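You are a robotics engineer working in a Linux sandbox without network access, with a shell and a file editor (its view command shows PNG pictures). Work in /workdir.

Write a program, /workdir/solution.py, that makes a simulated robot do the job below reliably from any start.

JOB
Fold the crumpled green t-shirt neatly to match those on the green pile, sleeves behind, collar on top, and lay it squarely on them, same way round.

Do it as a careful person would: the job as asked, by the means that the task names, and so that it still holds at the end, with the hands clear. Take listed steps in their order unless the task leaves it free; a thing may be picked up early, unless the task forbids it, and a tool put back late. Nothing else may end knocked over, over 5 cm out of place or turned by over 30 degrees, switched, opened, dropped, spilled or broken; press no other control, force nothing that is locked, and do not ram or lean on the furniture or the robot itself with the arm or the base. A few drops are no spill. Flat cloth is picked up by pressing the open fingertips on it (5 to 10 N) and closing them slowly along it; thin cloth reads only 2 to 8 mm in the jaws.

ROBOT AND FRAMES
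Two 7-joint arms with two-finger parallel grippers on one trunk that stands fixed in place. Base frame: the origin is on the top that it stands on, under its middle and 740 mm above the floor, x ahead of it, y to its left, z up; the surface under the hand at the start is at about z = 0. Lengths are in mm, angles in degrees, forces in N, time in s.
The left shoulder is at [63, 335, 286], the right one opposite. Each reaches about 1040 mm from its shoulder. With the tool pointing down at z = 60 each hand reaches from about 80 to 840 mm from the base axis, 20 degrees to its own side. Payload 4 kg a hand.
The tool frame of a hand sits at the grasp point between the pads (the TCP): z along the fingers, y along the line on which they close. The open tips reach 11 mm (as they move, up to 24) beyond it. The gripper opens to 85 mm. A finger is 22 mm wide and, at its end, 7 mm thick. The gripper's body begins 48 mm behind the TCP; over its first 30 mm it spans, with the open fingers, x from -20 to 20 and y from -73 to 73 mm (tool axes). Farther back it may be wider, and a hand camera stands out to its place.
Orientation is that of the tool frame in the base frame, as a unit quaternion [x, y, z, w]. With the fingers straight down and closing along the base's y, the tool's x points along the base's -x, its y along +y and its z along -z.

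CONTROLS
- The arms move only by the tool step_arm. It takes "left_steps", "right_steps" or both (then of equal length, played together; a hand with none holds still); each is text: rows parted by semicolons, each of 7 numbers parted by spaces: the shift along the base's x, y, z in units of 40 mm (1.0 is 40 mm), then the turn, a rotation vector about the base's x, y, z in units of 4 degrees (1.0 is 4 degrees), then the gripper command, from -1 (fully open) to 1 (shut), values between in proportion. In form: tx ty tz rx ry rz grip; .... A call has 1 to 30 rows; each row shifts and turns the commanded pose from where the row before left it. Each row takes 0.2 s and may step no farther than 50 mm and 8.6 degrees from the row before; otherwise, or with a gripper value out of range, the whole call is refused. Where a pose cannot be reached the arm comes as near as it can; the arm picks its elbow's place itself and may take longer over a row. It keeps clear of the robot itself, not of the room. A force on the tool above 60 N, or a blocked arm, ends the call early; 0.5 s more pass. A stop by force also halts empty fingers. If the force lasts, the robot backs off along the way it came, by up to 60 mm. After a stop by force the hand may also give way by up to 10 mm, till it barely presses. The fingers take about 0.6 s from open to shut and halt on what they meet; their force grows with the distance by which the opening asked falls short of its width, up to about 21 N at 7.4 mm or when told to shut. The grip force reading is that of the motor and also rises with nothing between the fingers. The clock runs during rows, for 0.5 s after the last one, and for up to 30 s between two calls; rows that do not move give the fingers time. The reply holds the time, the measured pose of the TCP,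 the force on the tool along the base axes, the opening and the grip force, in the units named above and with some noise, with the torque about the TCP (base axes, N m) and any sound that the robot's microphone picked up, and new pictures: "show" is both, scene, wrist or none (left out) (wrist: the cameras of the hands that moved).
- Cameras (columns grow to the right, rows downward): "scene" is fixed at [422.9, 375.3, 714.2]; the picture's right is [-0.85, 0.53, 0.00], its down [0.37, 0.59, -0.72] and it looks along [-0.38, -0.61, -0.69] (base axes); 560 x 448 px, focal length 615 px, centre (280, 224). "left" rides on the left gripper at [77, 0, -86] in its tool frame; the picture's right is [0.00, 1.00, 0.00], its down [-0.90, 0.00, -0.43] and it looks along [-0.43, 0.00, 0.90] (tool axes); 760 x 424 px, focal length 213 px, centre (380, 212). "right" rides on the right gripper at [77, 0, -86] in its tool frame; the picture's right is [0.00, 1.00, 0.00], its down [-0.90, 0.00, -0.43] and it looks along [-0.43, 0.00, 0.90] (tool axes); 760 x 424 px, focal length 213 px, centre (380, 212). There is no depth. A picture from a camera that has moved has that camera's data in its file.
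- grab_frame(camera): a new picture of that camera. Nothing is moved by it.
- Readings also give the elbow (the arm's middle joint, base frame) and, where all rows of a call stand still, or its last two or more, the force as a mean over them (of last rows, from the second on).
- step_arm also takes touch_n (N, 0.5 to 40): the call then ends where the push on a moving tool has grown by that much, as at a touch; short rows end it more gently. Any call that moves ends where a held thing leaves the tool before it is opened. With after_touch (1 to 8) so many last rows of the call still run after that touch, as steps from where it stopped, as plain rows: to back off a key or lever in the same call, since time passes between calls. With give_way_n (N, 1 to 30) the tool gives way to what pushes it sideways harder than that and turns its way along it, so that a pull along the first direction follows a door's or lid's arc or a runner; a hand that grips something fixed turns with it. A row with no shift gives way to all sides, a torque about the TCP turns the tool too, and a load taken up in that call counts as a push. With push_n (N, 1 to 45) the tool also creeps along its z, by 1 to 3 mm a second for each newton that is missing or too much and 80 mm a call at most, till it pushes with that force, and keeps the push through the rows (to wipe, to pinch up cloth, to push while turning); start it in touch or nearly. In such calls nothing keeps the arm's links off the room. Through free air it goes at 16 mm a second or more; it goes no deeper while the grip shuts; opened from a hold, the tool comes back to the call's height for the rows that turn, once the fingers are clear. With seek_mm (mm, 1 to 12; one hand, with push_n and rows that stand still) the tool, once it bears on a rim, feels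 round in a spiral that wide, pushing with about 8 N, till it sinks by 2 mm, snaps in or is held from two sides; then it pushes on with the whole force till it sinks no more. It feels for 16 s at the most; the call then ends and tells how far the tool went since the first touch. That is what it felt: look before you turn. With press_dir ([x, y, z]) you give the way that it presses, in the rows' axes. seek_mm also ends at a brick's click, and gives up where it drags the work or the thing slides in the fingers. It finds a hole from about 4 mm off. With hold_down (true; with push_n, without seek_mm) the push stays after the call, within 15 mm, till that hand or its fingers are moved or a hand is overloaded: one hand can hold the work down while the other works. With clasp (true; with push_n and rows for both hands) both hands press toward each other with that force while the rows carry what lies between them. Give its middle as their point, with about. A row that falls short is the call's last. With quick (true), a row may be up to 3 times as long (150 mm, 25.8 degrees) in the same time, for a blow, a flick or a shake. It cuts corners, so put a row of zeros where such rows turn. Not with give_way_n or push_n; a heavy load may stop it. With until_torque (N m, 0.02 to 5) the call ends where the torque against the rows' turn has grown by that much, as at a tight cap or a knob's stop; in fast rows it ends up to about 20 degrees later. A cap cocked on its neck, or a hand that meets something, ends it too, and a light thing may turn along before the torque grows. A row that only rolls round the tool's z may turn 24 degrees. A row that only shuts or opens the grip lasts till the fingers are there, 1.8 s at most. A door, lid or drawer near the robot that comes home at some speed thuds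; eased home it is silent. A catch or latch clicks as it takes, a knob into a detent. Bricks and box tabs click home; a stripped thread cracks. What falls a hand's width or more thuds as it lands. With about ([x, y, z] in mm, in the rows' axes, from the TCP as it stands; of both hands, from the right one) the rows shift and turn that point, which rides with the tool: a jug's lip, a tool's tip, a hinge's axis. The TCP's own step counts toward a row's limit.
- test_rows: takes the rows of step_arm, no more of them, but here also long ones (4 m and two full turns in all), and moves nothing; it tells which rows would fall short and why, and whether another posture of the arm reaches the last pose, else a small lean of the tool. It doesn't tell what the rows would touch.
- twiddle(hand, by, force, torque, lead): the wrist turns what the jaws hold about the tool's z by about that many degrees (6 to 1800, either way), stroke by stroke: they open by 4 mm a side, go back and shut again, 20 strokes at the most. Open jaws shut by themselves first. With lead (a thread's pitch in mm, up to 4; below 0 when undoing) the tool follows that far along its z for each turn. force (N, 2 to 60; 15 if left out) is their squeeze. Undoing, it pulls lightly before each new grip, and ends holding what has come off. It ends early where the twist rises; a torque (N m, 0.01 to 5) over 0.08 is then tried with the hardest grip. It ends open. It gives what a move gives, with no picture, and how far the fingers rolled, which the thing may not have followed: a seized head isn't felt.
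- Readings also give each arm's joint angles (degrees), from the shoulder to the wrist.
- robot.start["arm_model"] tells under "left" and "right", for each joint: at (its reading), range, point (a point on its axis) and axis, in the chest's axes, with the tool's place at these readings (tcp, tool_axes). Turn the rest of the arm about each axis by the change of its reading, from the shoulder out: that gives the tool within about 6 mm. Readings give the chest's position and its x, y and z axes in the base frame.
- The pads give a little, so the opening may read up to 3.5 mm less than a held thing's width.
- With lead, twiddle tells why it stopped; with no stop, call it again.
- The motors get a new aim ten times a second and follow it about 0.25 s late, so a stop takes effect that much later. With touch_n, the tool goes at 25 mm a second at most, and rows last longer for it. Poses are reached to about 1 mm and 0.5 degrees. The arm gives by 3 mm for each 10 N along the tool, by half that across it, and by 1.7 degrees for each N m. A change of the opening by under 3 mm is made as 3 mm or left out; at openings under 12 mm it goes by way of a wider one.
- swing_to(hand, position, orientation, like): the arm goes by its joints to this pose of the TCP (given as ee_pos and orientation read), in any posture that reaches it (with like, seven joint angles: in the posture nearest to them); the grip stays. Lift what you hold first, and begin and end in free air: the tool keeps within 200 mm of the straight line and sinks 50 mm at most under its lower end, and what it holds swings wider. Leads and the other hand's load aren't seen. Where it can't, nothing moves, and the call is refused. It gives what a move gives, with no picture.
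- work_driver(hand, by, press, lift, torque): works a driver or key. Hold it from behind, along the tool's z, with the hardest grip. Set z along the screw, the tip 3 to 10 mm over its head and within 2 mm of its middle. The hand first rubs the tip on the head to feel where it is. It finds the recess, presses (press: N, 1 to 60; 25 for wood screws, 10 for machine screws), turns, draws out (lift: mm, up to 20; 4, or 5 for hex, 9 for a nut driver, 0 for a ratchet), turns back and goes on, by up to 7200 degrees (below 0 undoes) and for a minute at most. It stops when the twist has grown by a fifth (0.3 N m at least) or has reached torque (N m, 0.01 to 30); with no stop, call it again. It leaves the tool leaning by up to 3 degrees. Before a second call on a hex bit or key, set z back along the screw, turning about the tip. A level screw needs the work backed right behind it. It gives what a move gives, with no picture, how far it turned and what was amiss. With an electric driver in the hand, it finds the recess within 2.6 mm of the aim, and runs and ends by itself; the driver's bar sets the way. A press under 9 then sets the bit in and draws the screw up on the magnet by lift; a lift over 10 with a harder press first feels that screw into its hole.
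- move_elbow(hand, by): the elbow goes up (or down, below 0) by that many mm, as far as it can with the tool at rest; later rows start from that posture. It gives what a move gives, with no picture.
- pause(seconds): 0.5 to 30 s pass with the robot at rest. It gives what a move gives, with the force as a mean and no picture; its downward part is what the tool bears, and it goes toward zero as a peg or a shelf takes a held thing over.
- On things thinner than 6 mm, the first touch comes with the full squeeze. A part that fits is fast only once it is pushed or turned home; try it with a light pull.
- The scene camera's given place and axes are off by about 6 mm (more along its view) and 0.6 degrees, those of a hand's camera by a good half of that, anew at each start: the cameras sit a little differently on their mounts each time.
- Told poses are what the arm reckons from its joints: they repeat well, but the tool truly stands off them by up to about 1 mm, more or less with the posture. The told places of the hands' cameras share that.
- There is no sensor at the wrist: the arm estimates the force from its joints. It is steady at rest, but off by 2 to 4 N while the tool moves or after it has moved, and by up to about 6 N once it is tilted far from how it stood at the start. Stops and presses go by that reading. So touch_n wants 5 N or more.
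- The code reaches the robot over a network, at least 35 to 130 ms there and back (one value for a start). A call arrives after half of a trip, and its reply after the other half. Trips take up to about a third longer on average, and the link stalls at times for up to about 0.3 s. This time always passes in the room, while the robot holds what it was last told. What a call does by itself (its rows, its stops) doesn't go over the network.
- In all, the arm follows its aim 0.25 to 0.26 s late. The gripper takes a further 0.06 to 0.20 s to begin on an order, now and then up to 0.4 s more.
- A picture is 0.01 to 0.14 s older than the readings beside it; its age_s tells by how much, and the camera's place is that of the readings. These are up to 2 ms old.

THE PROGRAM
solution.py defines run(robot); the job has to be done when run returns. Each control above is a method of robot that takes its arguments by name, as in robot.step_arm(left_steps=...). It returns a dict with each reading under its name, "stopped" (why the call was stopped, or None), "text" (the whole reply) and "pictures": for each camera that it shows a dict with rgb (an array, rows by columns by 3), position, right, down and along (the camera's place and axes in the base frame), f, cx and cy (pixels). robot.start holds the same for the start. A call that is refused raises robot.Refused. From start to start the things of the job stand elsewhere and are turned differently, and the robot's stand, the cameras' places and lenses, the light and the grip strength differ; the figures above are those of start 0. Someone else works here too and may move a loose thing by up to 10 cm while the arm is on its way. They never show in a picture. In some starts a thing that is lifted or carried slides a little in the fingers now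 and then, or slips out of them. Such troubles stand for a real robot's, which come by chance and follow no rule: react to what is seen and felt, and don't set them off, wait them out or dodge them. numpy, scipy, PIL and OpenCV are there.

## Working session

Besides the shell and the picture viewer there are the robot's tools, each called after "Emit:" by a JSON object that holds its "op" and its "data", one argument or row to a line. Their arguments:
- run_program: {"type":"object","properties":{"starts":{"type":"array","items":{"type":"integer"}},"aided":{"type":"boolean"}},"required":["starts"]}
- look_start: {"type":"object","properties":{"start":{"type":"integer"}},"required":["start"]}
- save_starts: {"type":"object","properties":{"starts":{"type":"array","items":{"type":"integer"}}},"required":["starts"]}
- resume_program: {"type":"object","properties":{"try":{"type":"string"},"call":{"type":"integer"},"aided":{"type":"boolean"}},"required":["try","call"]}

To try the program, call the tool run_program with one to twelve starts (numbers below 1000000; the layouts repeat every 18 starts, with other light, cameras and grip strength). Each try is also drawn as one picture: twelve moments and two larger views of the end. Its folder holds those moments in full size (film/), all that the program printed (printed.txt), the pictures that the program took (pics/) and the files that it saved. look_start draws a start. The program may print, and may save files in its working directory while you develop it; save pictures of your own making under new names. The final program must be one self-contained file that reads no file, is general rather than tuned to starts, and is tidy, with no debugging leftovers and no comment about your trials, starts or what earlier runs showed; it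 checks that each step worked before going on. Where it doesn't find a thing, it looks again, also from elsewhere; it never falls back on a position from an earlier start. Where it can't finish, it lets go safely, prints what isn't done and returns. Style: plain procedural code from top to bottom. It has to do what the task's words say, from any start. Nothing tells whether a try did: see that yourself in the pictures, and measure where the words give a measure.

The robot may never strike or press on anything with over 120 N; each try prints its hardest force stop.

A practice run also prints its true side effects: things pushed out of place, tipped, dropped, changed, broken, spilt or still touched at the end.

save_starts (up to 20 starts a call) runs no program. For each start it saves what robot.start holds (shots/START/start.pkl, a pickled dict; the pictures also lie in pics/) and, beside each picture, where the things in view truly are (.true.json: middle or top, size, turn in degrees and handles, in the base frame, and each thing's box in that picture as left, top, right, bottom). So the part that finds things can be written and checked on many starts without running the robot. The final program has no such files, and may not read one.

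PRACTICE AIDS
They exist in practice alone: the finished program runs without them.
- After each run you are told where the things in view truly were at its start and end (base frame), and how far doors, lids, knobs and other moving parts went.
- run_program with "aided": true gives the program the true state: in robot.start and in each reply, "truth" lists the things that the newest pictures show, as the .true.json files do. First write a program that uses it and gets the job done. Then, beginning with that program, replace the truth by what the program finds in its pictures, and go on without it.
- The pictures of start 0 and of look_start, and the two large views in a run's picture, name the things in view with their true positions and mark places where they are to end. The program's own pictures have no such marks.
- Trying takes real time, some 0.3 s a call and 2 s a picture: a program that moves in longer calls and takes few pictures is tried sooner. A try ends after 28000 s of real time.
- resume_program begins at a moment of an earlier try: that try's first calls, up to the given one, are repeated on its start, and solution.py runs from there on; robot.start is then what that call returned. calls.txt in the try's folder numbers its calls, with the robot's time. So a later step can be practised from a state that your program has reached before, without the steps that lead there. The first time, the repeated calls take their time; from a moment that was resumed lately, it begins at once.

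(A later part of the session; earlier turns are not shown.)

```bash
cd /workdir; cat sol/c_task.py
```

```text
# ---------------------------------------------------------------- looking

def nearer_hand(xy):
    return "right" if xy[1] < 0 else "left"


def look_with(h, xy, z):
    """The view of one hand from above a place."""
    travel(aside({h: upright(xy, z)}), show="wrist")
    return pictures([h])


def look_closely(centre):
    """Two views of a place from either side, and the height of the cloth there."""
    h = nearer_hand(centre)
    views = look_with(h, centre + (10, 45), 290)
    move([{h: to(centre + (10, -45))}], show="wrist")
    views += pictures([h])
    untwist(h)
    return views, print_height(views, centre)


def measure_pile(centre):
    """Looks closely at a green patch; gives the pile's place, size, height and print, if that is what it is."""
    views, top = look_closely(centre)
    pile = pile_in(views, top - 12)
    note("pile", top, pile and (pile["pose"], pile["size"]))
    snap("pile", views, top - 12, pile and pile["mask"])
    return pile and dict(pile, top=top, print=print_on(views, pile["mask"], top))


def find_pile(views):
    """Tries the green patches of these views, the squarest first."""
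    green = patches(green_map(views, 45)[0], 8000)
    for patch in sorted(green, key=lambda patch: -patch.sum() / box_of(patch)[1].prod()):
        pile = measure_pile(GRID[patch].mean(axis=0))
        if pile:
            S["pile"] = pile
            return [other for other in green if other is not patch]
    raise Trouble("the green pile was not found")


def survey():
    """Maps the table, finds the pile and picks the place where the shirt is to be spread."""
    views = pictures()
    move([dict.fromkeys(HANDS, to(z=LOOK_HEIGHT, yaw=180, gap=85))], show="wrist")
    S["table hue"] = {h: table_hue(picture) for h, picture in pictures()}
    views += pictures()
    map_table(views)
    heaps = find_pile(views)
    map_room(heaps[0] if heaps else S["pile"]["mask"], [S["pile"]["mask"]])
    pick_spot()


def pick_spot():
    """Picks the pose, collar toward the robot, in which the flat shirt has room and the hands reach what they fold."""
    needs = [(S["room"], beads(closed(OUTLINE), 30)[0], 60, 6), (GRID[..., 0], [(0, 0)], 270, 0.1), (S["walls"], OUTLINE[[0, -1]], 92, 20)]
    for h in HANDS:
        needs.append((S["low"][h], np.array([(20, 62), (118, 217), (360, 147), (LENGTH, 62)]) * (1, SIDE[h]), 5, 2))
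    cost, spot = min((best_spot(angle, needs) for angle in (0, -4, 4, -8, 8)), key=lambda spot: spot[0] + abs(spot[1][2]))
    if "spot" not in S or shortfall(S["spot"][None, :2], S["spot"][2], needs)[0] > cost + 15:
        note("spot", spot, round(cost))
        S["spot"], S["middle"] = spot, spot[1]


def look():
    """Looks down on the work place with both hands; gives the views and the shirt's patch."""
    centre = placed(S["spot"], (195, 0))
    for shift in ((0, 0), (-90, 0), (90, 0), (0, -200), (0, 200)):
        travel({h: upright(centre + shift + (0, 150 * SIDE[h]), LOOK_HEIGHT) for h in HANDS}, show="wrist")
        views = pictures()
        truth()
        for h in HANDS:
            untwist(h)
        green, seen = green_map(views, 4)
        S["things"] = np.where(seen, bare_and_taken(views)[1], S["things"])
        found = patches(green, 6000)
        loose = [patch for patch in found if (patch & S["pile"]["mask"]).sum() < 0.2 * S["pile"]["mask"].sum()]
        loose = loose or patches(green & ~behind_pile(views), 12000)
        if loose and seen[ndi.binary_dilation(loose[0], iterations=3)].mean() > 0.99:
            map_room(loose[0], [S["pile"]["mask"]] + [patch for patch in found if not (patch & loose[0]).any()])
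            return views, loose[0]
    raise Trouble("the shirt was not found")


# ---------------------------------------------------------------- taking hold and letting go

def holds(h, tip, bite, lean=(0, 0), tilt=2.5, cost=0.0):
    """The poses in which a hand can hold the cloth so far in from a tip, its outer finger the lower one."""
    edge, inward = tip[:2]
    xy = edge + (bite - 2) * heading(inward)
    room = lookup(S["room"], placed((*xy, inward), [(-30, 0), (-13, 0), (17, 0)])).min()
    poses = []
    for yaw in inward + 90 + 180 * np.arange(-3, 5):
        level = level_lean(h, xy, yaw, lean @ heading(yaw)) if abs(yaw - azimuth(h, xy) - 180) < 165 else None
        if level is not None and room > 10 and all(np.linalg.norm(xy - at) > 30 for at in S["missed"]):
            poses.append({"tip": np.array([*xy, 0.0]), "yaw": yaw, "lean": level + tilt * heading(inward), "gap": 0.0, "inward": inward,
                          "width": bite + 9, "wanted": np.asarray(lean, float), "cost": cost + max(0, 25 - room)})
    return poses


def opened(pose, height):
    """The pose of a hand that stands open over its hold, at this height; an idle hand's stays as it is."""
    if "inward" not in pose:
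        return pose
    return arrived(pose, to(pose["tip"][:2] - (pose["width"] / 2 - 2) * heading(pose["inward"]), pose["tip"][2] + height, gap=pose["width"]))


def combined(options):
    """Every way to pick one of its holds for each hand."""
    return [dict(zip(options, chosen)) for chosen in itertools.product(*options.values())]


def choose(choices, route, variants=(None,)):
    """Of these holds and the variants of a route, the best that the arms can do: (poses, stations), or None."""
    plans = []
    for held in choices:
        if leeway({h: opened(p, 60) for h, p in aside(held).items()}) > 5:
            for rank, variant in enumerate(variants):
                stations = route(held, variant)
                poses = aside(held, stations)
                room = leeway_along(poses, stations)
                awkward = np.mean([0.2 * np.linalg.norm(p["lean"]) + p["cost"] for p in held.values()])
                if room > 10:
                    plans.append((8 * rank + awkward - min(room, 45), poses, stations))
                if room > 45:
                    break
    for cost, poses, stations in sorted(plans, key=lambda plan: plan[0])[:40]:
        above = way_to({h: opened(p, 100) for h, p in poses.items()})
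        if passable(above + [{h: to(p["tip"][:2], p["tip"][2]) for h, p in poses.items()}] + stations):
            note("   chosen", len(plans), round(cost), round(leeway_along(poses, stations)), [(round(p["yaw"]), p["lean"]) for p in poses.values()])
            return poses, stations
    note("   no plan", len(plans), len(choices))
    return None


def touch_height(pose, width):
    """The height of a pose at which the lower of the open fingers meets what the cloth lies on."""
    x, y, z = attitude(pose["yaw"], pose["lean"])[2]
    drawn_back = 57 * (0.9956 - math.sqrt(1 - (width / 114 - 0.094) ** 2))
    return pose["tip"][2] + z * drawn_back + 11 * abs(x) + (width / 2 + 5) * abs(y)


def felt_height(xy, guess):
    """The height at which the fingers touch the cloth at a place."""
    h = nearer_hand(xy)
    travel(aside({h: dict(upright(xy, guess + 50), gap=40)}))
    move([{h: to(z=guess + 18)}])
    if play([{h: to(z=guess - 25, speed=5)}], touch_n=6):
        raise Trouble("the fingers did not touch the pile")
    height = S["pose"][h]["tip"][2] - touch_height(dict(S["pose"][h], tip=np.zeros(3)), 40)
    move([{h: to(z=guess + 120, lean=(0, 0))}])
    note("felt", height, guess)
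    return height


def nip(poses, thickness=HOLDING):
    """Takes hold of the cloth's edge: the inner finger stays on the cloth while the outer one sweeps toward it.

    A hand that has less than this thickness in its jaws tries again, wider and lower.
    """
    hands = [h for h in HANDS if "inward" in poses[h]]
    inward = {h: heading(poses[h]["inward"]) for h in hands}
    travel({h: opened(p, 100) for h, p in poses.items()})
    for more in (0, 4, 8):
        ends = {h: poses[h]["tip"][:2] + more * inward[h] for h in hands}
        width = {h: poses[h]["width"] + more for h in hands}
        move([{h: to(ends[h] - (width[h] / 2 - 2) * inward[h], poses[h]["tip"][2] + 32, gap=width[h]) for h in hands}])
        pressing = hands
        while pressing and not play([{h: to(z=touch_height(poses[h], width[h]) - 1 - more / 4, speed=6) for h in pressing}], touch_n=14):
            pressing = [h for h in pressing if f"({h} hand)" not in (S["reply"]["stopped"] or f"({h} hand)")]
        rise = {h: touch_height(poses[h], 4) - touch_height(poses[h], width[h]) + 0.8 for h in hands}
        play([{h: to(ends[h], S["pose"][h]["tip"][2] + rise[h], poses[h]["yaw"] + 2, gap=0, rows=5) for h in hands},
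              {h: to(yaw=poses[h]["yaw"], rows=3) for h in hands}, {h: to(z=S["pose"][h]["tip"][2] + 16, rows=2) for h in hands}])
        hands = [h for h in hands if not holding(h) or (gap(h) < thickness and more < 8)]
        if not hands:
            S["missed"] = []
            return
        note("MISSED NIP", hands, [gap(h) for h in hands])
        move([{h: to(z=S["pose"][h]["tip"][2] - 8, gap=width[h], rows=3) for h in hands}])
    S["missed"] += [poses[h]["tip"][:2] for h in hands]
    raise Trouble("the fingers did not catch the cloth")


def holding(h):
    return S["pose"][h]["gap"] == 0 and gap(h) >= HOLDING


def carry(stations):
    """Moves the hands that hold the cloth, and checks that they still do."""
    move(stations)
    if not all(holding(h) for h in stations[0]):
        raise Trouble("the cloth slipped out of the fingers")


def with_release(stations, ways, brush=28, opening=14):
    """Adds four stations: the fingers open a little, stroke the held edge down these ways, and lift off."""
    rise, wide = 0.4 * (opening - 14), max(opening, 30)
    steps = ((3, rise, 1, opening, 3), (brush, rise + 2, 1, opening, 3), (brush, 40, 0.7, wide, 1), (brush, 85, 0.4, wide, 1))
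    return stations + [{h: to(last["xy"] + along * ways[h], last["z"] + up, None, share * np.asarray(last["lean"]), width, rows=rows)
                        for h, last in stations[-1].items()} for along, up, share, width, rows in steps]


def carry_and_release(stations):
    carry(stations[:-4])
    S["let go"] = [(S["pose"][h]["tip"][:2], gap(h)) for h in stations[0]]
    if not play(stations[-4:]):
        play([dict.fromkeys(stations[-1], to(gap=30, rows=3)), {h: to(z=point["z"]) for h, point in stations[-1].items()}])


def perform(plan, thickness=HOLDING):
    """Carries out what was chosen; tells whether there was a plan at all."""
    if plan:
        nip(plan[0], thickness)
        carry_and_release(plan[1])
    return bool(plan)


# ---------------------------------------------------------------- spreading the shirt

def drag_route(h):
    """Stations that let the shirt hang from one hand and then draw it out along a free lane."""
    lane = [(u, v) for u in range(-250, 251, 50) for v in (-70, 70)]
    needs = [(S["room"], lane, 60, 1), (S["high"][h], [(-300 * SIDE[h], 0)], -30, 1), (GRID[..., 0], lane, 300, 0.02)]
    needs += [(S["low"][k], [(250 * SIDE[k], 0)], 40, 2) for k in HANDS] + [(S["room"], [(295 * SIDE[h], 0)], 60, 1)]
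    spot = min((best_spot(angle, needs) for angle in (90, 80, 100, 70, 110)), key=lambda spot: spot[0])[1]
    way = [(0, 540), (-300, 540), (-295, 465), (-170, 395), (30, 210), (235, 25), (260, 12)]
    points = [(placed(spot, (u * SIDE[h], 0)), z) for u, z in way]
    stations = [{h: to(z=220)}] + [{h: to(xy, z, azimuth(h, xy) + 180, (0, 0))} for xy, z in points]
    return with_release(stations, {h: heading(90 * SIDE[h])}, 15)


def drag_out(tips):
    """Hangs the shirt from the first of these tips that its hand can take, and draws it out toward that hand's side."""
    for h, tip in tips:
        note("drag_out", h, tip)
        if perform(choose(combined({h: holds(h, tip, 22)}), lambda held, stations: stations, [drag_route(h)])):
            return True
    return False


def far_tips(tips, origin):
    """The tips, those that are sharp and far from a point first, each with the nearer hand and then the other."""
    tips = sorted(tips, key=lambda tip: 250 * tip[2] - np.linalg.norm(tip[0] - origin))
    return [(h, tip) for tip in tips for h in sorted(HANDS, key=lambda h: np.linalg.norm(tip[0] - SHOULDER[h][:2] - (200, 0)))]


def lay_run(shape):
    """How far the hands go as they lay down cloth of this shape."""
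    return min(shape[:, 0].max() + 25 + shape[:, 0].min() / 4, 400)


def lay_spots(span, shape, turns):
    """Where the shirt could be laid from two hands, turned so far from the work pose, best first: (pose, the hands' places in it).

    The shape is that of the cloth as it will lie, trailing along the pose's axis.
    """
    near = -np.linalg.norm(GRID - placed(S["spot"], (LENGTH - 45, 0)), axis=2)
    spots = []
    for turn in turns:
        ends = {h: np.array([0, span / 2 * SIDE[h] * (1 if abs(turn) < 90 else -1)]) for h in HANDS}
        needs = [(S["room"], beads(closed(shape), 40)[0], 30, 3), (S["room"], list(ends.values()), 55, 4)]
        needs += [(S["low"][h], [ends[h]], 20, 2) for h in HANDS] + [(S["high"][h], [ends[h] + (lay_run(shape), 0)], 15, 2) for h in HANDS]
        cost, spot = best_spot(S["spot"][2] + turn, needs + [(near, [(shape[0, 0], 0)], 0, 0.04 * (abs(turn) < 90))])
        spots.append((cost + 0.4 * min(abs(turn), 90), spot, ends))
    return [spot[1:] for spot in sorted(spots, key=lambda spot: spot[0]) if spot[0] < 110]


def untwisted(h, xy, yaw):
    """The nearest yaw that keeps the wrist well off its stops at this place."""
    return np.clip(yaw, azimuth(h, xy) + 45, azimuth(h, xy) + 315)


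def lay_route(poses, spot, ends, shape):
    """Stations that lift the shirt, carry it round and lay it out; what stands out ahead of the hands is set straight down."""
    hang, ahead, run = shape[:, 0].max(), -shape[:, 0].min(), lay_run(shape)
    pair = [poses["left"]["tip"][:2] - poses["right"]["tip"][:2], placed(spot, ends["left"]) - placed(spot, ends["right"])]
    turn = wrap(bearing(pair[1]) - 90) - wrap(bearing(pair[0]) - 90)
    lifted = {h: dict(p, tip=np.array([*p["tip"][:2], hang + 115]), lean=np.zeros(2)) for h, p in poses.items()}
    way = [(run, hang + 115), (run, hang + 35), (run / 2, (hang + ahead) / 2 + 12), (20, ahead + 22), (0, ahead / 2 + 14), (0, 10)]
    stations = []
    for u, z in way:
        stations.append({})
        for h, p in poses.items():
            xy = placed(spot, ends[h] + (u, 0))
            stations[-1][h] = to(xy, z, untwisted(h, xy, p["yaw"] + turn), (0, 0), speed=35, rows=2)
    start = {h: arrived(lifted[h], stations[0][h]) for h in HANDS}
    stations = [{h: to(z=hang + 115, lean=(0, 0)) for h in HANDS}] + swing(lifted, start) + stations
    return with_release(stations, {h: SIDE[h] * unit(pair[1]) for h in HANDS}, 18)


def draw_taut():
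    """Lifts the shirt over the work place and parts the hands till it pulls; gives their distance with it just taut."""
    carry([{h: to(z=380, lean=(0, 0)) for h in HANDS}])
    line = S["pose"]["left"]["tip"][:2] - S["pose"]["right"]["tip"][:2]
    span, goal = np.linalg.norm(line), {}
    for h in HANDS:
        xy = placed(S["spot"], (170, SIDE[h] * span / 2))
        goal[h] = arrived(S["pose"][h], to(xy, yaw=untwisted(h, xy, S["pose"][h]["yaw"] - wrap(bearing(line) - 90))))
    stations = swing(S["pose"], goal)
    if leeway_along(S["pose"], stations) > 10 and passable(stations):
        carry(stations)
    left, right = (S["pose"][h]["tip"][:2] for h in HANDS)

    def parted(width, speed):
        return [{h: to((left + right) / 2 + SIDE[h] * width / 2 * unit(left - right), speed=speed) for h in HANDS}]

    widths = [w for w in range(500, int(span), -20) if leeway_along(S["pose"], parted(w, 5)) > 10]
    if widths:
        play(parted(widths[0], 5), touch_n=5)
        span = max(span, 0.88 * np.linalg.norm(S["pose"]["left"]["tip"] - S["pose"]["right"]["tip"]))
        carry(parted(span, 30))
    return span


def hanging_shape(span):
    """Roughly how the shirt will lie when two unknown points that far apart are held."""
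    ahead, hang, half = (80, 290, 130) if span > 350 else (0, 370, 190)
    return np.array([(hang, -half), (0, -span / 2 - 20), (-ahead, 0), (0, span / 2 + 20), (hang, half)])


def lay_out(tips, turns, span=None, shape=None):
    """Lifts the shirt by a tip for each hand and lays it down; tells whether it did. Without a span, the hands feel for it."""
    def routes(span):
        form = hanging_shape(span) if shape is None else shape
        return [lambda held, spot=spot, ends=ends: lay_route(held, spot, ends, form) for spot, ends in lay_spots(span, form, turns)]

    line = tips["left"][0] - tips["right"][0]
    options = combined({h: holds(h, tips[h], 22) for h in HANDS}) if abs(wrap(bearing(line) - 90)) < 120 else []
    plan = choose(options, lambda held, route: route(held), routes(span or np.linalg.norm(line) - 35))
    if not plan:
        return False
    nip(plan[0])
    span = span or draw_taut()
    for route in routes(span):
        stations = route(S["pose"])
        if leeway_along(S["pose"], stations) > 5 and passable(stations):
            note("lay_out", [p["xy"] for p in stations[-5].values()], "span", round(np.linalg.norm(line)), round(span), [gap(h) for h in HANDS])
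            carry_and_release(stations)
            return True
    raise Trouble("there is no way to lay the shirt down")


def open_up(tips):
    """Lays the shirt out by two sharp tips far apart, avoiding what was just held: a thick wad, or the same two."""
    def worth(pair):
        held = [[(np.linalg.norm(tip[0] - at), thick) for at, thick in S["let go"] if len(S["let go"]) == 2] for tip in pair]
        again = all(any(distance < 130 for distance, _ in found) for found in held)
        wads = sum(distance < 60 and thick > 3.05 for found in held for distance, thick in found)
        return np.linalg.norm(pair[0][0] - pair[1][0]) - 400 * (pair[0][2] + pair[1][2]) - 170 * wads - 250 * again

    pairs = [pair for pair in itertools.combinations(tips, 2) if np.linalg.norm(pair[0][0] - pair[1][0]) > 230]
    for pair in sorted(pairs, key=worth, reverse=True)[:3]:
        pair = sorted(pair, key=lambda tip: -tip[0][1])
        if any(lay_out(dict(zip(HANDS, order)), (0, -15, 15, -30, 30, -50, 50, 180, -155, 155)) for order in (pair, pair[::-1])):
            return True
    return False


def sleeve_ends(shirt, pose, face_up):
    """The tips of the sleeves, each for the hand on whose side it belongs with the shirt face down."""
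    sides = {h: -SIDE[h] if face_up else SIDE[h] for h in HANDS}
    return {h: corner(shirt, pose, SLEEVE_END * (1, side), (-0.15, side)) for h, side in sides.items()}


def lay_by_sleeves(tips):
    span = min(np.linalg.norm(tips["left"][0] - tips["right"][0]) - 10, 2 * SLEEVE_END[1] - 35)
    return lay_out(tips, (0, -10, 10, -20, 20), span, OUTLINE - (SLEEVE_END[0], 0))


def pull_hem(shirt, pose, peel):
    """Draws the shirt smooth and onto the work place by its hem; peeling it back first turns the shoulders out."""
    points = GRID[shirt]
    flat = local(pose, points)
    skirt = flat[:, 0] > SKIRT[0, 0]
    corners = {h: tip_toward(points[skirt], flat[skirt] @ unit((1, SIDE[h])))[0] for h in HANDS}
    across = unit(corners["left"] - corners["right"])
    outward = bearing(across) - 90
    edges = {h: edge_along(shirt, corners[h] - 24 * SIDE[h] * across - 40 * heading(outward), heading(outward)) for h in HANDS}
    ends = {h: placed(S["spot"], (LENGTH - 18, (HALF_WIDTH - 23) * SIDE[h])) for h in HANDS}
    turn = wrap(S["spot"][2] - outward)
    radius = min(LENGTH - 18 - flat[:, 0].min(), 262)
    early = max(0.1, 1 - 45 / np.linalg.norm(sum(ends[h] - edges[h] for h in HANDS) / 2 + 18 * heading(outward)))
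    way = [(0, early / 4, 50), (0, early, 45)]
    if peel:
        way += [(back, early, z) for back, z in ((90, 120), (radius, radius + 18), (radius + 55, radius + 12), (radius - 20, radius), (100, 130))]

    def route(poses, _):
        stations = [{h: to(p["tip"][:2] + (ends[h] - p["tip"][:2]) * t - back * heading(outward + turn), z, p["yaw"] + turn * t, (0, 0), speed=25)
                     for h, p in poses.items()} for back, t, z in way + [(0, 0.5 + early / 2, 42), (0, 1, 8)]]
        return with_release(stations, dict.fromkeys(HANDS, heading(S["spot"][2])), 18)

    note("pull_hem", edges, peel)
    return perform(choose(combined({h: holds(h, (edges[h], outward + 180), 19) for h in HANDS}), route))


def sleeves_out(shirt, pose):
    """How far out the shorter sleeve reaches."""
    flat = local(pose, GRID[shirt])
    return min(flat[:, 1].max(), -flat[:, 1].min())


def spread(anew):
    """Works on the shirt till it lies flat and face down on the work place; gives its patch and its pose.

    When it is to be spread anew, the shirt is moved at least once, however it lies.
    """
    done, S["let go"] = [], []
    while True:
        views, shirt = look()
        pick_spot()
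        skirt, skirt_fit = max((find_line(shirt, line) for line in SKIRTS), key=lambda fit: fit[1])
        yoke, yoke_fit = find_line(shirt, YOKE)
        pose = yoke if yoke_fit > 0.84 else skirt if skirt_fit > 0.9 and sleeves_out(shirt, skirt) > 170 else find_shirt(shirt)
        tips = tips_of(shirt)
        note("SPREAD", done[-1:], pose, "skirt", round(skirt_fit, 2), skirt, "yoke", round(yoke_fit, 2), yoke, "area", shirt.sum() * 4, [g for _, g in S["let go"]])
        snap(f"{done[-1:]} A {shirt.sum() * .004:.0f}", views, 4, None, [] if pose is None else [placed(pose, closed(OUTLINE))], [e[0] for e in tips])
        if pose is not None:
            flat = local(pose, GRID[shirt])
            top_edge = flat[abs(flat[:, 1]) < 20, 0].min(initial=LENGTH)
            face_up = (local(pose, print_on(views, shirt, 4))[:, 0] > top_edge + 55).sum() > 25
            if skirt_fit > 0.8 and not face_up and abs(wrap(skirt[2] - S["spot"][2])) < 25 and sleeves_out(shirt, skirt) > 170:
                whole = settle(shirt, closed(OUTLINE), skirt)[0]
                off = local(S["spot"], placed(skirt, (LENGTH, 0))) - (LENGTH, 0)
                note("   flat?", overlap(shirt, placed(whole, OUTLINE)), off, sleeves_out(shirt, skirt), whole, S["spot"])
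                in_place = -20 < off[0] < 45 and abs(off[1]) < 30 and lookup(S["room"], placed(whole, OUTLINE)).min() > 18
                if in_place and lies_flat(shirt, whole) and (done or not anew):
                    return shirt, whole
                if off[0] < -12 and done[-2:] != ["hem"] * 2 and pull_hem(shirt, skirt, yoke_fit < 0.84):
                    done.append("hem")
                    continue
        if len(done) >= 16:
            raise Trouble("the shirt could not be spread")
        if pose is not None and done[-6:].count("sleeves") < 3:
            sleeves = sleeve_ends(shirt, pose, face_up)
            note("   up", face_up, sleeves)
            if lay_by_sleeves(sleeves):
                done.append("sleeves")
                continue
            if drag_out(sorted(sleeves.items(), key=lambda item: np.linalg.norm(item[1][0] - SHOULDER[item[0]][:2]))):
                done += ["drag"] * 2
                continue
        wide = shirt.sum() * CELL ** 2 > 52000 and done[-3:] != ["open"] * 3 and done[-1:] != ["drag"]
        if (wide or done[-2:] == ["drag"] * 2) and open_up(tips):
            done.append("open")
        elif drag_out(far_tips(tips, S["let go"][0][0] if done[-1:] == ["drag"] else GRID[shirt].mean(axis=0))):
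            done.append("drag")
        else:
            raise Trouble("no tip of the shirt is within reach")
```

```bash
cd /workdir; cat sol/d_fold.py sol/z_debug.py dev/g1.py dev/mk.sh dev/final.py
```

```text
# ---------------------------------------------------------------- folding

def fold_route(poses, line, land, lean):
    """Stations that carry the held edge over a fold line, given as a pose whose axis points to that edge.

    The hands tip over with the cloth: early where that takes an arm toward its own side, else late.
    """
    out = heading(line[2])
    stations = []
    for t in np.arange(1, 7) / 6:
        stations.append({})
        for h, p in poses.items():
            radius = local(line, p["tip"][:2])[0]
            xy = p["tip"][:2] - out * radius * (1 - math.cos(math.pi * t))
            z = 6 + (land - 6) * t + (3 + 0.8 * radius) * math.sin(math.pi * t)
            share = t ** (2.5 ** (out[1] * SIDE[h]))
            yaw = p["yaw"] + 2 * t * wrap(line[2] + 180 - p["inward"])
            stations[-1][h] = to(xy, z, yaw, p["lean"] * (1 - share) + (p["wanted"] + out * lean) * share, speed=25)
    return with_release(stations, dict.fromkeys(HANDS, -out))


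def fold_over(choices, line, land, leans, thickness=HOLDING):
    """Folds the cloth over a line with the best of these holds."""
    if not perform(choose(choices, lambda held, lean: fold_route(held, line, land, lean), leans), thickness):
        raise Trouble("the hands cannot reach the edge that is to be folded")


def outline_with(folded, half, length=LENGTH):
    """The shirt's outline with these sides folded in, and folded to this length."""
    return np.c_[OUTLINE[:, 0].clip(0, length), OUTLINE[:, 1].clip(-half if -1 in folded else -999, half if 1 in folded else 999)]


def check(pose, outline, what, least_fit):
    """Looks whether the shirt has this outline, wherever it lies; gives its patch and its pose."""
    views, shirt = look()
    shift = GRID[shirt].mean(axis=0) - GRID[drawn(placed(pose, outline))].mean(axis=0)
    pose, fit = settle(shirt, closed(outline), pose + (*shift, 0))
    share = overlap(shirt, placed(pose, outline))
    note("CHECK", what, pose, round(fit, 2), round(share, 3), widths(shirt, pose))
    snap(f"{what} {fit:.2f} {share:.3f}", views, 4, None, [placed(pose, closed(outline))])
    if share < 0.88 or fit < least_fit:
        raise Trouble(what + " did not come out right")
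    return shirt, pose


def fold_side(shirt, pose, side, half):
    """Folds a side in, one hand at the cuff and one at the hem."""
    out = pose[2] + 90 * side
    cuff, hem = (edge_along(shirt, placed(pose, (u, 0)), heading(out)) for u in (118, LENGTH - 27))
    choices = []
    for h, k in OTHER.items():
        choices += combined({h: [hold for lean in (0, 15) for hold in holds(h, (cuff, out + 180), 19, lean * heading(pose[2]))],
                             k: [hold for skew in (0, 15, 30) for hold in holds(k, (hem, out + 180 + side * skew), 19, cost=skew)]})
    fold_over(choices, np.array([*placed(pose, (100, side * (half + 2))), out - 2 * side]), 14, (32, 22, 12))


def ends_of(shirt, pose, direction):
    """For each hand, the point of the narrowed shirt's far (direction 0) or near end (180) on that hand's side."""
    return {h: edge_along(shirt, placed(pose, (140, 62 * SIDE[h])), heading(pose[2] + direction), 300) for h in HANDS}


def far_holds(shirt, pose):
    """The ways in which both hands can hold the far end of the narrowed shirt, leaning apart."""
    return combined({h: [hold for skew in (0, 25) for lean in (10, 20) for hold in
                         holds(h, (edge, pose[2] + 180 + skew * SIDE[h]), 22, lean * heading(pose[2] - 90 * SIDE[h]), cost=skew)]
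                     for h, edge in ends_of(shirt, pose, 0).items()})


def fold_in_half(shirt, pose):
    """Lays the hem, with the sides that lie on it, just behind the shoulders."""
    middle = local(pose, [edge for direction in (0, 180) for edge in ends_of(shirt, pose, direction).values()])[:, 0].mean()
    fold_over(far_holds(shirt, pose), np.array([*placed(pose, (middle + 15, 0)), pose[2]]), 22, (22, 12), 2.1)


def slide_out(shirt, pose, distance):
    """Draws the folded shirt away from the robot by its fold."""
    def route(poses, _):
        stations = [{h: to(p["tip"][:2] + distance * t * heading(pose[2]), z, lean=p["lean"], speed=15) for h, p in poses.items()} for t, z in ((0.2, 20), (1, 8))]
        return with_release(stations, dict.fromkeys(HANDS, heading(pose[2])), 18, 18)

    if not perform(choose(far_holds(shirt, pose), route)):
        raise Trouble("the hands cannot reach the folded shirt")


def find_pile_again():
    """Measures the pile anew, since it may have been moved."""
    pile = measure_pile(S["pile"]["pose"][:2])
    if pile:
        S["pile"] = pile
    else:
        look()
        find_pile(pictures())
    S["pile height"] = felt_height(S["pile"]["pose"][:2], S["pile"]["top"])


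def fold(shirt, pose):
    """Folds the flat shirt to the size of the pile; gives its pose."""
    length, half = S["pile"]["size"] * (1, 0.5)
    folded = []
    for side in (1, -1):
        fold_side(shirt, pose, side, half)
        folded.append(side)
        shirt, pose = check(pose, outline_with(folded, half), "a side fold", 0.6)
    fold_in_half(shirt, pose)
    return check(pose, outline_with(folded, half, length + 8), "the last fold", 0.85)[1]


# ---------------------------------------------------------------- onto the pile

def stack_route(poses, package, hang, leans):
    """Stations that lift the folded shirt by its shoulders and lay it on the pile, turned over.

    Each hand has two leans for the pile: one toward the other hand, and one back toward the fold.
    """
    pile, top = S["pile"]["pose"], S["pile height"]
    turn = wrap(pile[2] + 180 - package[2])
    held = {h: local(package, p["tip"][:2]) for h, p in poses.items()}
    stations = [{h: to(placed(package, (u + along * hang, v)), up * hang, speed=25) for h, (u, v) in held.items()}
                for along, up in ((0.1, 0.35), (0.4, 0.8), (0.8, 1.15))]
    stations.append({h: to(z=top + hang + 45, rows=3) for h in HANDS})
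    way = [(hang / 2, hang + 45, 0.2), (hang + 8, hang + 45, 0.6), (hang + 8, hang, 0.6)]
    way += [(hang * (1 - math.sin(a)), 17 + (hang - 19) * math.cos(a), 0.6 + 0.8 * a / math.pi) for a in np.radians([20, 40, 55, 70, 82, 90])]
    for along, z, t in way:
        stations.append({})
        for h, p in poses.items():
            xy = placed(pile, held[h] * (1, -1) + (along + 2, 0))
            lean = placed((0, 0, pile[2]), (min(t * leans[h][1], 32), SIDE[h] * leans[h][0]))
            edge = 11 * abs(pointing(tilt_at(h, {"tip": np.array([*xy, top + z]), "lean": lean})) @ (*heading(pile[2] + 90), 0))
            stations[-1][h] = to(xy, top + z + edge, p["yaw"] + turn, lean, speed=30 if z > hang else 20, rows=2)
    return with_release(stations, dict.fromkeys(HANDS, -heading(pile[2])), 55, 36)


def plan_stack(shirt, pose, half_span):
    """Plans to take the folded shirt by shoulders and hem together, the hands nearly upright, and to lay it on the pile."""
    flat = local(pose, GRID[shirt])
    low, high = flat.min(axis=0), flat.max(axis=0)
    package = np.array([*placed(pose, (low + high) / 2), pose[2]])
    options, hang = {h: [] for h in HANDS}, LENGTH - 41 - (high[0] - low[0])
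    for h, skew, lean in itertools.product(HANDS, (0, 15), (0, 10)):
        grip, inward = placed(package, ((high[0] - low[0]) / 2 - hang, half_span * SIDE[h])), pose[2] - skew * SIDE[h]
        edge = edge_along(shirt, grip, -heading(inward)) - 3 * heading(inward)
        bite = np.linalg.norm(grip - edge) + 2
        tilt = math.degrees(7 / (bite + 16))  # the outer finger is on the table when the inner one is on all the layers
        found = holds(h, (edge, inward), bite, lean * heading(inward - 90 * SIDE[h]), tilt, skew / 3)
        options[h] += [hold for hold in found if np.linalg.norm(hold["lean"]) < 16 and in_reach(h, opened(hold, 0)["tip"], hold["lean"])]
    leans = [{"left": (left, back), "right": (right, 28)} for back in (28, 48, 10, 0) for left, right in ((10, 10), (22, 0), (0, 22), (36, 0))]
    return choose(combined(options), lambda held, lean: stack_route(held, package, hang, lean), leans)


def stack(pose):
    """Lays the folded shirt on the pile; where it lies too near the robot for that, it is drawn out first."""
    find_pile_again()
    length, half = S["pile"]["size"] * (1, 0.5)
    for distance in (110, 0):
        shirt, pose = check(pose, outline_with((1, -1), half, length + 8), "the folded shirt", 0.85)
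        if any(perform(plan_stack(shirt, pose, half_span)) for half_span in (68, 74)):
            return
        if distance:
            slide_out(shirt, pose, distance)
    raise Trouble("the hands cannot both reach the pile")


def smooth():
    """Strokes the slack out of the shirt's chest toward the collar, too lightly to shift the pile."""
    pile = S["pile"]["pose"]
    h = nearer_hand(pile)
    start, end = placed(pile, [(-48, 0), (-76, 0)])
    z = S["pile height"] + 15 + touch_height(upright((0, 0), 0), 85)
    travel(aside({h: upright(start, z + 70, 180 + wrap(pile[2] - 180))}))
    move([{h: to(z=z, speed=15)}, {h: to(z=z, rows=2)}, {h: to(end, speed=6)}, {h: to(end, rows=2)}, {h: to(z=z + 70)}])


def inspect():
    """Checks that the shirt lies smoothly on the pile, within its edges, with the print where the pile has it."""
    pile = S["pile"]
    views, top = look_closely(pile["pose"][:2])
    green = green_map(views, top - 14)[0]
    patch = max(patches(green) or [green], key=lambda patch: (patch & pile["mask"]).sum())
    white = print_on(views, patch, top)
    snap("end", views, top - 14, patch, [placed(pile["pose"], np.array([(1, 1), (1, -1), (-1, -1), (-1, 1), (1, 1)]) * pile["size"] / 2)])
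    if not 8 < top - pile["top"] < 45 or len(white) < 0.6 * len(pile["print"]):
        note("INSPECT", top, pile["top"], len(white), len(pile["print"]))
        raise Trouble("the shirt does not lie face up on the pile")
    flat = local(pile["pose"], GRID[patch])
    overhang = max((abs(flat) - pile["size"] / 2).max(), (np.ptp(flat, axis=0) - pile["size"]).max())
    shift = local(pile["pose"], white.mean(axis=0)) - local(pile["pose"], pile["print"].mean(axis=0))
    note("INSPECT", top, pile["top"], len(white), len(pile["print"]), "overhang", round(overhang), "shift", shift, "creased", round(creased(views, pile["pose"], top), 3))
    if overhang > 22 or abs(shift).max() > 28:
        raise Trouble("the shirt does not lie squarely on the pile")
    if creased(views, pile["pose"], top) > 0.015:
        raise Trouble("the shirt does not lie smoothly on the pile")


# ---------------------------------------------------------------- the job

def put_down():
    """Lets go of the shirt, if it is held: where it is if that is low over the table, else on a free lane."""
    high = [h for h in HANDS if holding(h) and S["pose"][h]["tip"][2] > 45]
    high = sorted(high, key=lambda h: abs(S["pose"][h]["tip"][1] - S["middle"]))[:1]
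    free = [h for h in HANDS if h not in high]
    play([{h: to(gap=max(30, S["pose"][h]["gap"]), rows=4) for h in free}, {h: to(z=max(S["pose"][h]["tip"][2], 180)) for h in free}])
    for h in free:
        untwist(h)
    for h in high:
        stations = drag_route(h)[1:]
        poses = aside({h: arrived(S["pose"][h], stations[0][h])}, stations)
        move([{h: to(z=max(S["pose"][h]["tip"][2], 300))}])
        travel(poses)
        carry_and_release(stations)


def take_off_pile():
    """Pinches up a shirt that lies badly on the pile, and draws it out on the table."""
    pile = S["pile"]
    h = nearer_hand(pile["pose"])
    for xy in placed(pile["pose"], [(0, 0), (45, 45), (-45, -45), (45, -45), (-45, 45)]):
        travel(aside({h: dict(upright(xy, pile["top"] + 110), gap=50)}))
        move([{h: to(z=pile["top"] + 45)}])
        play([{h: to(z=pile["top"] - 15, speed=5)}], touch_n=6)
        z = S["pose"][h]["tip"][2] - touch_height(upright(xy, 0), 50)
        play([{h: to(z=z, gap=0, rows=6)}, {h: to(rows=3)}, {h: to(z=z + 60, speed=15)}])
        if holding(h):
            put_down()
            return
    raise Trouble("the shirt was not found")


def fetch():
    """Makes sure that the shirt lies on the table."""
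    try:
        look()
    except Trouble:
        take_off_pile()


def begin(robot):
    S.update(robot=robot, reply=robot.start, chest=np.array(robot.start["chest position"]), missed=[])
    S["model"] = {h: {key: np.array(value, float) for key, value in robot.start["arm_model"][h].items()} for h in HANDS}
    S["pose"] = {h: dict(measured(h), gap=gap(h)) for h in HANDS}
    S["middle"] = np.mean([S["pose"][h]["tip"][1] for h in HANDS])


def run(robot):
    begin(robot)
    for attempt in range(ATTEMPTS):
        try:
            if attempt:
                put_down()
            if "spot" in S:
                fetch()
            else:
                survey()
            stack(fold(*spread(attempt > 0)))
            smooth()
            inspect()
            print("The shirt is folded and lies on the pile.")
            return
        except (Trouble, robot.Refused) as trouble:
            note("TROUBLE", trouble)
            print("Starting over:", trouble)
    try:
        put_down()
    except (Trouble, robot.Refused):
        play([dict.fromkeys(HANDS, to(gap=85, rows=4))])
    print("Not done: the shirt is not folded on the pile.")


import time
T0 = time.time()
LOG = []
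def note(*a):
    if not LOG: LOG.append(open("log.txt", "w"))
    np.set_printoptions(precision=1, suppress=True, linewidth=200)
    print(*a, file=LOG[0], flush=True)
def extra():
    return [l for l in S["reply"]["text"].split("\n") if not l.startswith(("t:", "left_", "right_", "chest", "pictures", "left joints allow", "right joints allow", "truth"))]
def log(tag):
    r = S["reply"]
    S["calls"] = S.get("calls", 0) + 1
    note(f"   #{S['calls']} [{time.time()-T0:.0f}s t={r['t']:.1f}]", *[f"{h[0]} {np.round(measured(h)['tip'])} y{measured(h)['yaw']:.0f} l{np.round(measured(h)['lean'])} g{gap(h)} F{np.round(r[h+'_wrist_force'])} e {elbow_off(h):.0f} j {' '.join(str(round(a)) for a in r[h+'_joint angles'])} |" for h in HANDS])
def truth():
    for o in S["reply"].get("truth") or []:
        if o["name"] == "peg basket":
            at = np.array(o["centre"])
            if np.linalg.norm(at - S.setdefault("basket", at)) > 0.5: note("BASKET", at - S["basket"])
            S["basket"] = at
        if o["name"] == "green t-shirt": note("   truth", np.array(o["own_corners"]).astype(int).tolist(), "neck", o["neck"], "open", o["lies_open"], "top", o["top_z"])
def snap(text, views, z, mask=None, lines=(), dots=()):
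    tot = np.zeros(GRID.shape[:2] + (3,)); w = np.zeros(GRID.shape[:2])
    for h, p in views:
        c, ok = sample(p, GRID, z, .3)
        k = ok / np.linalg.norm(np.dstack([GRID, np.zeros(w.shape)]) - p["position"], axis=2) ** 12
        tot += (np.exp(c) - 4) * k[..., None]; w += k
    im = (tot / np.maximum(w, 1e-60)[..., None]).clip(0, 255).astype(np.uint8)[:, :, ::-1].copy()
    px = lambda P: np.rint((np.asarray(P) - GRID[0, 0])[..., ::-1] / CELL).astype(np.int32)
    if mask is not None: im[mask & ~ndi.binary_erosion(mask)] = (0, 200, 0)
    for l in lines: cv2.polylines(im, [px(l)], False, (0, 0, 255))
    for d in dots: cv2.circle(im, tuple(int(v) for v in px(d)), 3, (0, 255, 255), -1)
    j = int((S["spot"][1] - YS[0]) / CELL) if "spot" in S else 0
    im = im[10:370, max(0, j - 290):j + 210][::-1, ::-1].copy() if "spot" in S else im[::-1, ::-1].copy()
    S["snaps"] = S.get("snaps", 0) + 1
    cv2.putText(im, f"{S['snaps']} #{S.get('calls', 0)} {text}", (4, 16), 0, .55, (255, 255, 0), 2)
    cv2.imwrite(f"snap{S['snaps']:02d}.png", im)
def widths(shirt, pose):
    f = local(pose, GRID[shirt])
    out = []
    for u in (50, 110, 180, 250, 310, 370):
        v = f[abs(f[:, 0] - u) < 4][:, 1]
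        if len(v): out.append(f"{u}:{v.min():.0f}/{v.max():.0f}")
    return " ".join(out) + f" u {f[:,0].min():.0f}/{f[:,0].max():.0f}"
def resurvey(robot):
    """for resumed runs: rebuild the maps (cached per layout)"""
    import pickle, os
    begin(robot)
    key = "/workdir/cache/%s.pkl" % os.getcwd().split("start")[-1]
    note("cwd", os.getcwd())
    yc = (S["pose"]["left"]["tip"][1] + S["pose"]["right"]["tip"][1]) / 2
    S["walls"] = np.minimum(730 - GRID[..., 0], GRID[..., 1] - (yc - 620))
    travel({"left": upright((459, yc + 88), 340), "right": upright((438, yc - 450), 280)}, show="wrist")
    survey()
def admire():
    c = S["pile"]["pose"]
    h = "right"
    views = look_with(h, c[:2] + (10, 0), 230); truth()
    S["spot"] = np.array([c[0], c[1] + 80, 0])
    box = placed(c, np.array([(1, 1), (1, -1), (-1, -1), (-1, 1), (1, 1)]) * S["pile"]["size"] / 2)
    snap("end", views, S["pile"]["top"] + 8, None, [box])
    move([{h: to(c[:2] + (160, 0), 150, 180, (-25, 0))}], show="both")
def elbow_off(h):
    p = measured(h); wrist = p["tip"] - (HAND + TIP) * pointing(p["lean"]); elbow = elbow_over(h, wrist)
    return (np.array(S["reply"][h + "_elbow"]) - elbow)[:2] @ heading(azimuth(h, wrist) + 90 * SIDE[h])
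def cached(robot, name):
    import pickle, os
    f = "/workdir/cache/%s.pkl" % name
    if os.path.exists(f):
        begin(robot); S.update(pickle.load(open(f, "rb")))
    else:
        resurvey(robot); save_maps(f)
def save_maps(f="maps.pkl"):
    import pickle
    pickle.dump({k: S[k] for k in ("walls", "things", "low", "high", "room", "pile", "spot", "middle", "table hue") if k in S}, open(f, "wb"))
_begin = begin
def begin(robot):
    import pickle
    if "arm_model" not in robot.start:
        robot.start["arm_model"] = pickle.load(open("/workdir/shots/0/start.pkl", "rb"))["arm_model"]
    _begin(robot)
def start_no():
    import os
    return os.getcwd().split("start")[-1]
ATTEMPTS = 8
LIMIT = 3600
job = run
class Late(Exception): pass
_pull_hem = pull_hem
def pull_hem(*a):
    if not _pull_hem(*a):
        note("DEV pull_hem had no plan"); return False
    return True
_survey = survey
def survey():
    _survey(); save_maps()
_tips_of = tips_of
def tips_of(shirt):
    import pickle
    pickle.dump(np.packbits(shirt), open(f"mask{S.get('snaps', 0) + 1:02d}.pkl", "wb"))
    if time.time() - T0 > LIMIT: raise Late()
    return _tips_of(shirt)
def run(robot):
    try: job(robot)
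    except Late: print("DEV: cut off"); return
    if "spot" in S: admire()
#!/bin/bash
# usage: mk.sh driver
cd /workdir; cat sol/a_motion.py sol/b_vision.py sol/c_task.py sol/d_fold.py sol/z_debug.py $1 > solution.py; python3 -c "import solution" && echo built
"""builds the tidy single file from sol/"""
import re,sys
src="".join(open(f"/workdir/sol/{n}.py").read() for n in ("a_motion","b_vision","c_task","d_fold"))
src=re.sub(r"    for h in poses:\n        off = .*\n        if off > 25: note.*\n","",src)
out=[]
for l in src.split("\n"):
    s=l.strip()
    if re.match(r"(note|log|snap|truth)\(",s) or re.match(r"if .*: note\(",s) or s.startswith('S["predicted"]') or s.endswith("# dev"): continue
    out.append(l.replace(".Refused as e:",".Refused:"))
src="\n".join(out).rstrip()+"\n"
open(sys.argv[1] if len(sys.argv)>1 else "/workdir/solution.py","w").write(src)
compile(src,"x","exec")
assert not re.search(r"\b(note|log|snap|truth)\((?!cv2)",src.replace("np.log(","")), re.findall(r".*\b(?:note|log|snap|truth)\(.*",src)
print("final",len(src.split("\n")),"lines")
```

```bash
cd /workdir; ls runs/066_start108/pics | head -30; cat runs/066_start108/pics/$(ls runs/066_start108/pics | grep json | sed -n 5p); head -30 runs/066_start108/calls.txt | cut -c1-200; cat dev/seg.py
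```

```text
000_left.json
000_left.png
000_right.json
000_right.png
000_scene.json
000_scene.png
001_left.json
001_left.png
001_right.json
001_right.png
002_left.json
002_left.png
002_right.json
002_right.png
004_right.json
004_right.png
007_left.json
007_left.png
007_right.json
007_right.png
022_left.json
022_left.png
022_right.json
022_right.png
036_left.json
036_left.png
036_right.json
036_right.png
055_left.json
055_left.png
{"position": [488.7, -422.5, 510.9], "right": [-0.0021, -1.0, 0.0054], "down": [-0.9025, 0.0042, 0.4307], "along": [-0.4307, -0.004, -0.9025], "f": 212.6, "cx": 380.0, "cy": 212.0, "age_s": 0.03}1 5.0 s step_arm
2 8.9 s step_arm
3 10.8 s step_arm
4 15.7 s swing_to
5 19.8 s step_arm
6 22.2 s swing_to
7 25.0 s test_rows
8 28.1 s step_arm
9 29.1 s step_arm
10 31.7 s step_arm
11 35.0 s step_arm
12 41.9 s step_arm
13 44.6 s step_arm
14 47.6 s step_arm
15 50.8 s step_arm
16 53.6 s test_rows
17 59.1 s step_arm
18 60.1 s step_arm
19 62.0 s step_arm
20 64.6 s step_arm
21 71.2 s step_arm
22 76.3 s step_arm
23 78.8 s step_arm
24 81.4 s step_arm
25 84.8 s test_rows
26 89.7 s step_arm
27 90.9 s step_arm
28 92.8 s step_arm
29 95.8 s step_arm
30 98.2 s step_arm
import sys,re,pickle,glob; sys.path.insert(0,'/workdir/dev')
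from viz import load, sheet
src=''.join(open('/workdir/sol/'+f).read() for f in ('a_motion.py','b_vision.py','c_task.py','d_fold.py'))
exec(src)
def note(*a): pass
np.set_printoptions(precision=2,suppress=True,linewidth=200)
def looks(r):
    """(snap no, log line, views, truth) for every look of a run"""
    S.update(pickle.load(open(r+'/maps.pkl','rb')))
    calls=[l.split() for l in open(r+'/calls.txt') if l.split() and l.split()[0].isdigit()]
    pics=sorted({int(f.split('/')[-1].split('_')[0]) for f in glob.glob(r+'/pics/*_left.png')})
    times={int(c[0]):float(c[1]) for c in calls}
    out=[];n=0;tr=None;t=None;last=None
    for l in open(r+'/log.txt'):
        m=re.match(r'   #\d+ \[\d+s t=([\d.]+)',l)
        if m: last=float(m.group(1))
        if l.startswith('   truth'): tr=l; t=last
        if l.startswith(('pile ','SPREAD','CHECK','INSPECT')):
            n+=1
            if l.startswith(('SPREAD','CHECK')):
                k=min(pics,key=lambda k:abs(times.get(k,1e9)-t))
                out.append((n,l,k,np.array(eval(tr[9:tr.index('neck')])),np.array(eval(tr[tr.index('neck')+4:tr.index('open')]))))
    return out
def views_of(r,k): return [(h,load(f'{r}/pics/{k:03d}_{h}.png')) for h in HANDS]
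```

```bash
cd /workdir; python3 dev/final.py /workdir/dev/final_066.py; nproc; free -g | head -2
```

```text
final 1448 lines
2
               total        used        free      shared  buff/cache   available
Mem:               3           0           3           0           0           3
```

```bash
cd /workdir; python3 -c "
import cv2,numpy as np
r='runs/066_start108/pics/'
ims=[cv2.imread(r+n+'.png') for n in ('000_left','000_right','001_left','001_right','002_right','004_right')]
cv2.imwrite('v/a.png',np.vstack([np.hstack(ims[i:i+2]) for i in (0,2,4)]))"; ls runs/066_start108/pics | grep png | tr '\n' ' '; ls shots; ls shots/0 shots/0/pics
```

```text
000_left.png 000_right.png 000_scene.png 001_left.png 001_right.png 002_left.png 002_right.png 004_right.png 007_left.png 007_right.png 022_left.png 022_right.png 036_left.png 036_right.png 055_left.png 055_right.png 067_left.png 067_right.png 080_left.png 080_right.png 097_left.png 097_right.png 108_left.png 108_right.png 125_left.png 125_right.png 144_left.png 144_right.png 161_left.png 161_right.png 172_left.png 172_right.png 182_left.png 182_right.png 198_left.png 198_right.png 214_left.png 214_right.png 225_left.png 225_right.png 227_left.png 227_right.png 228_left.png 228_right.png 240_left.png 240_right.png 250_left.png 250_right.png 262_left.png 262_right.png 273_left.png 273_right.png 284_left.png 284_right.png 293_left.png 293_right.png 308_left.png 308_right.png 324_left.png 324_right.png 334_left.png 334_right.png 345_left.png 345_right.png 354_left.png 354_right.png 365_left.png 365_right.png 376_left.png 376_right.png 386_left.png 386_right.png 397_left.png 397_right.png 412_left.png 412_right.png 0
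1
10
11
12
13
14
15
16
17
2
3
4
5
6
7
8
9
shots/0:
pics
start.pkl

shots/0/pics:
000_left.json
000_left.png
000_left.true.json
000_right.json
000_right.png
000_right.true.json
000_scene.json
000_scene.png
000_scene.true.json
```

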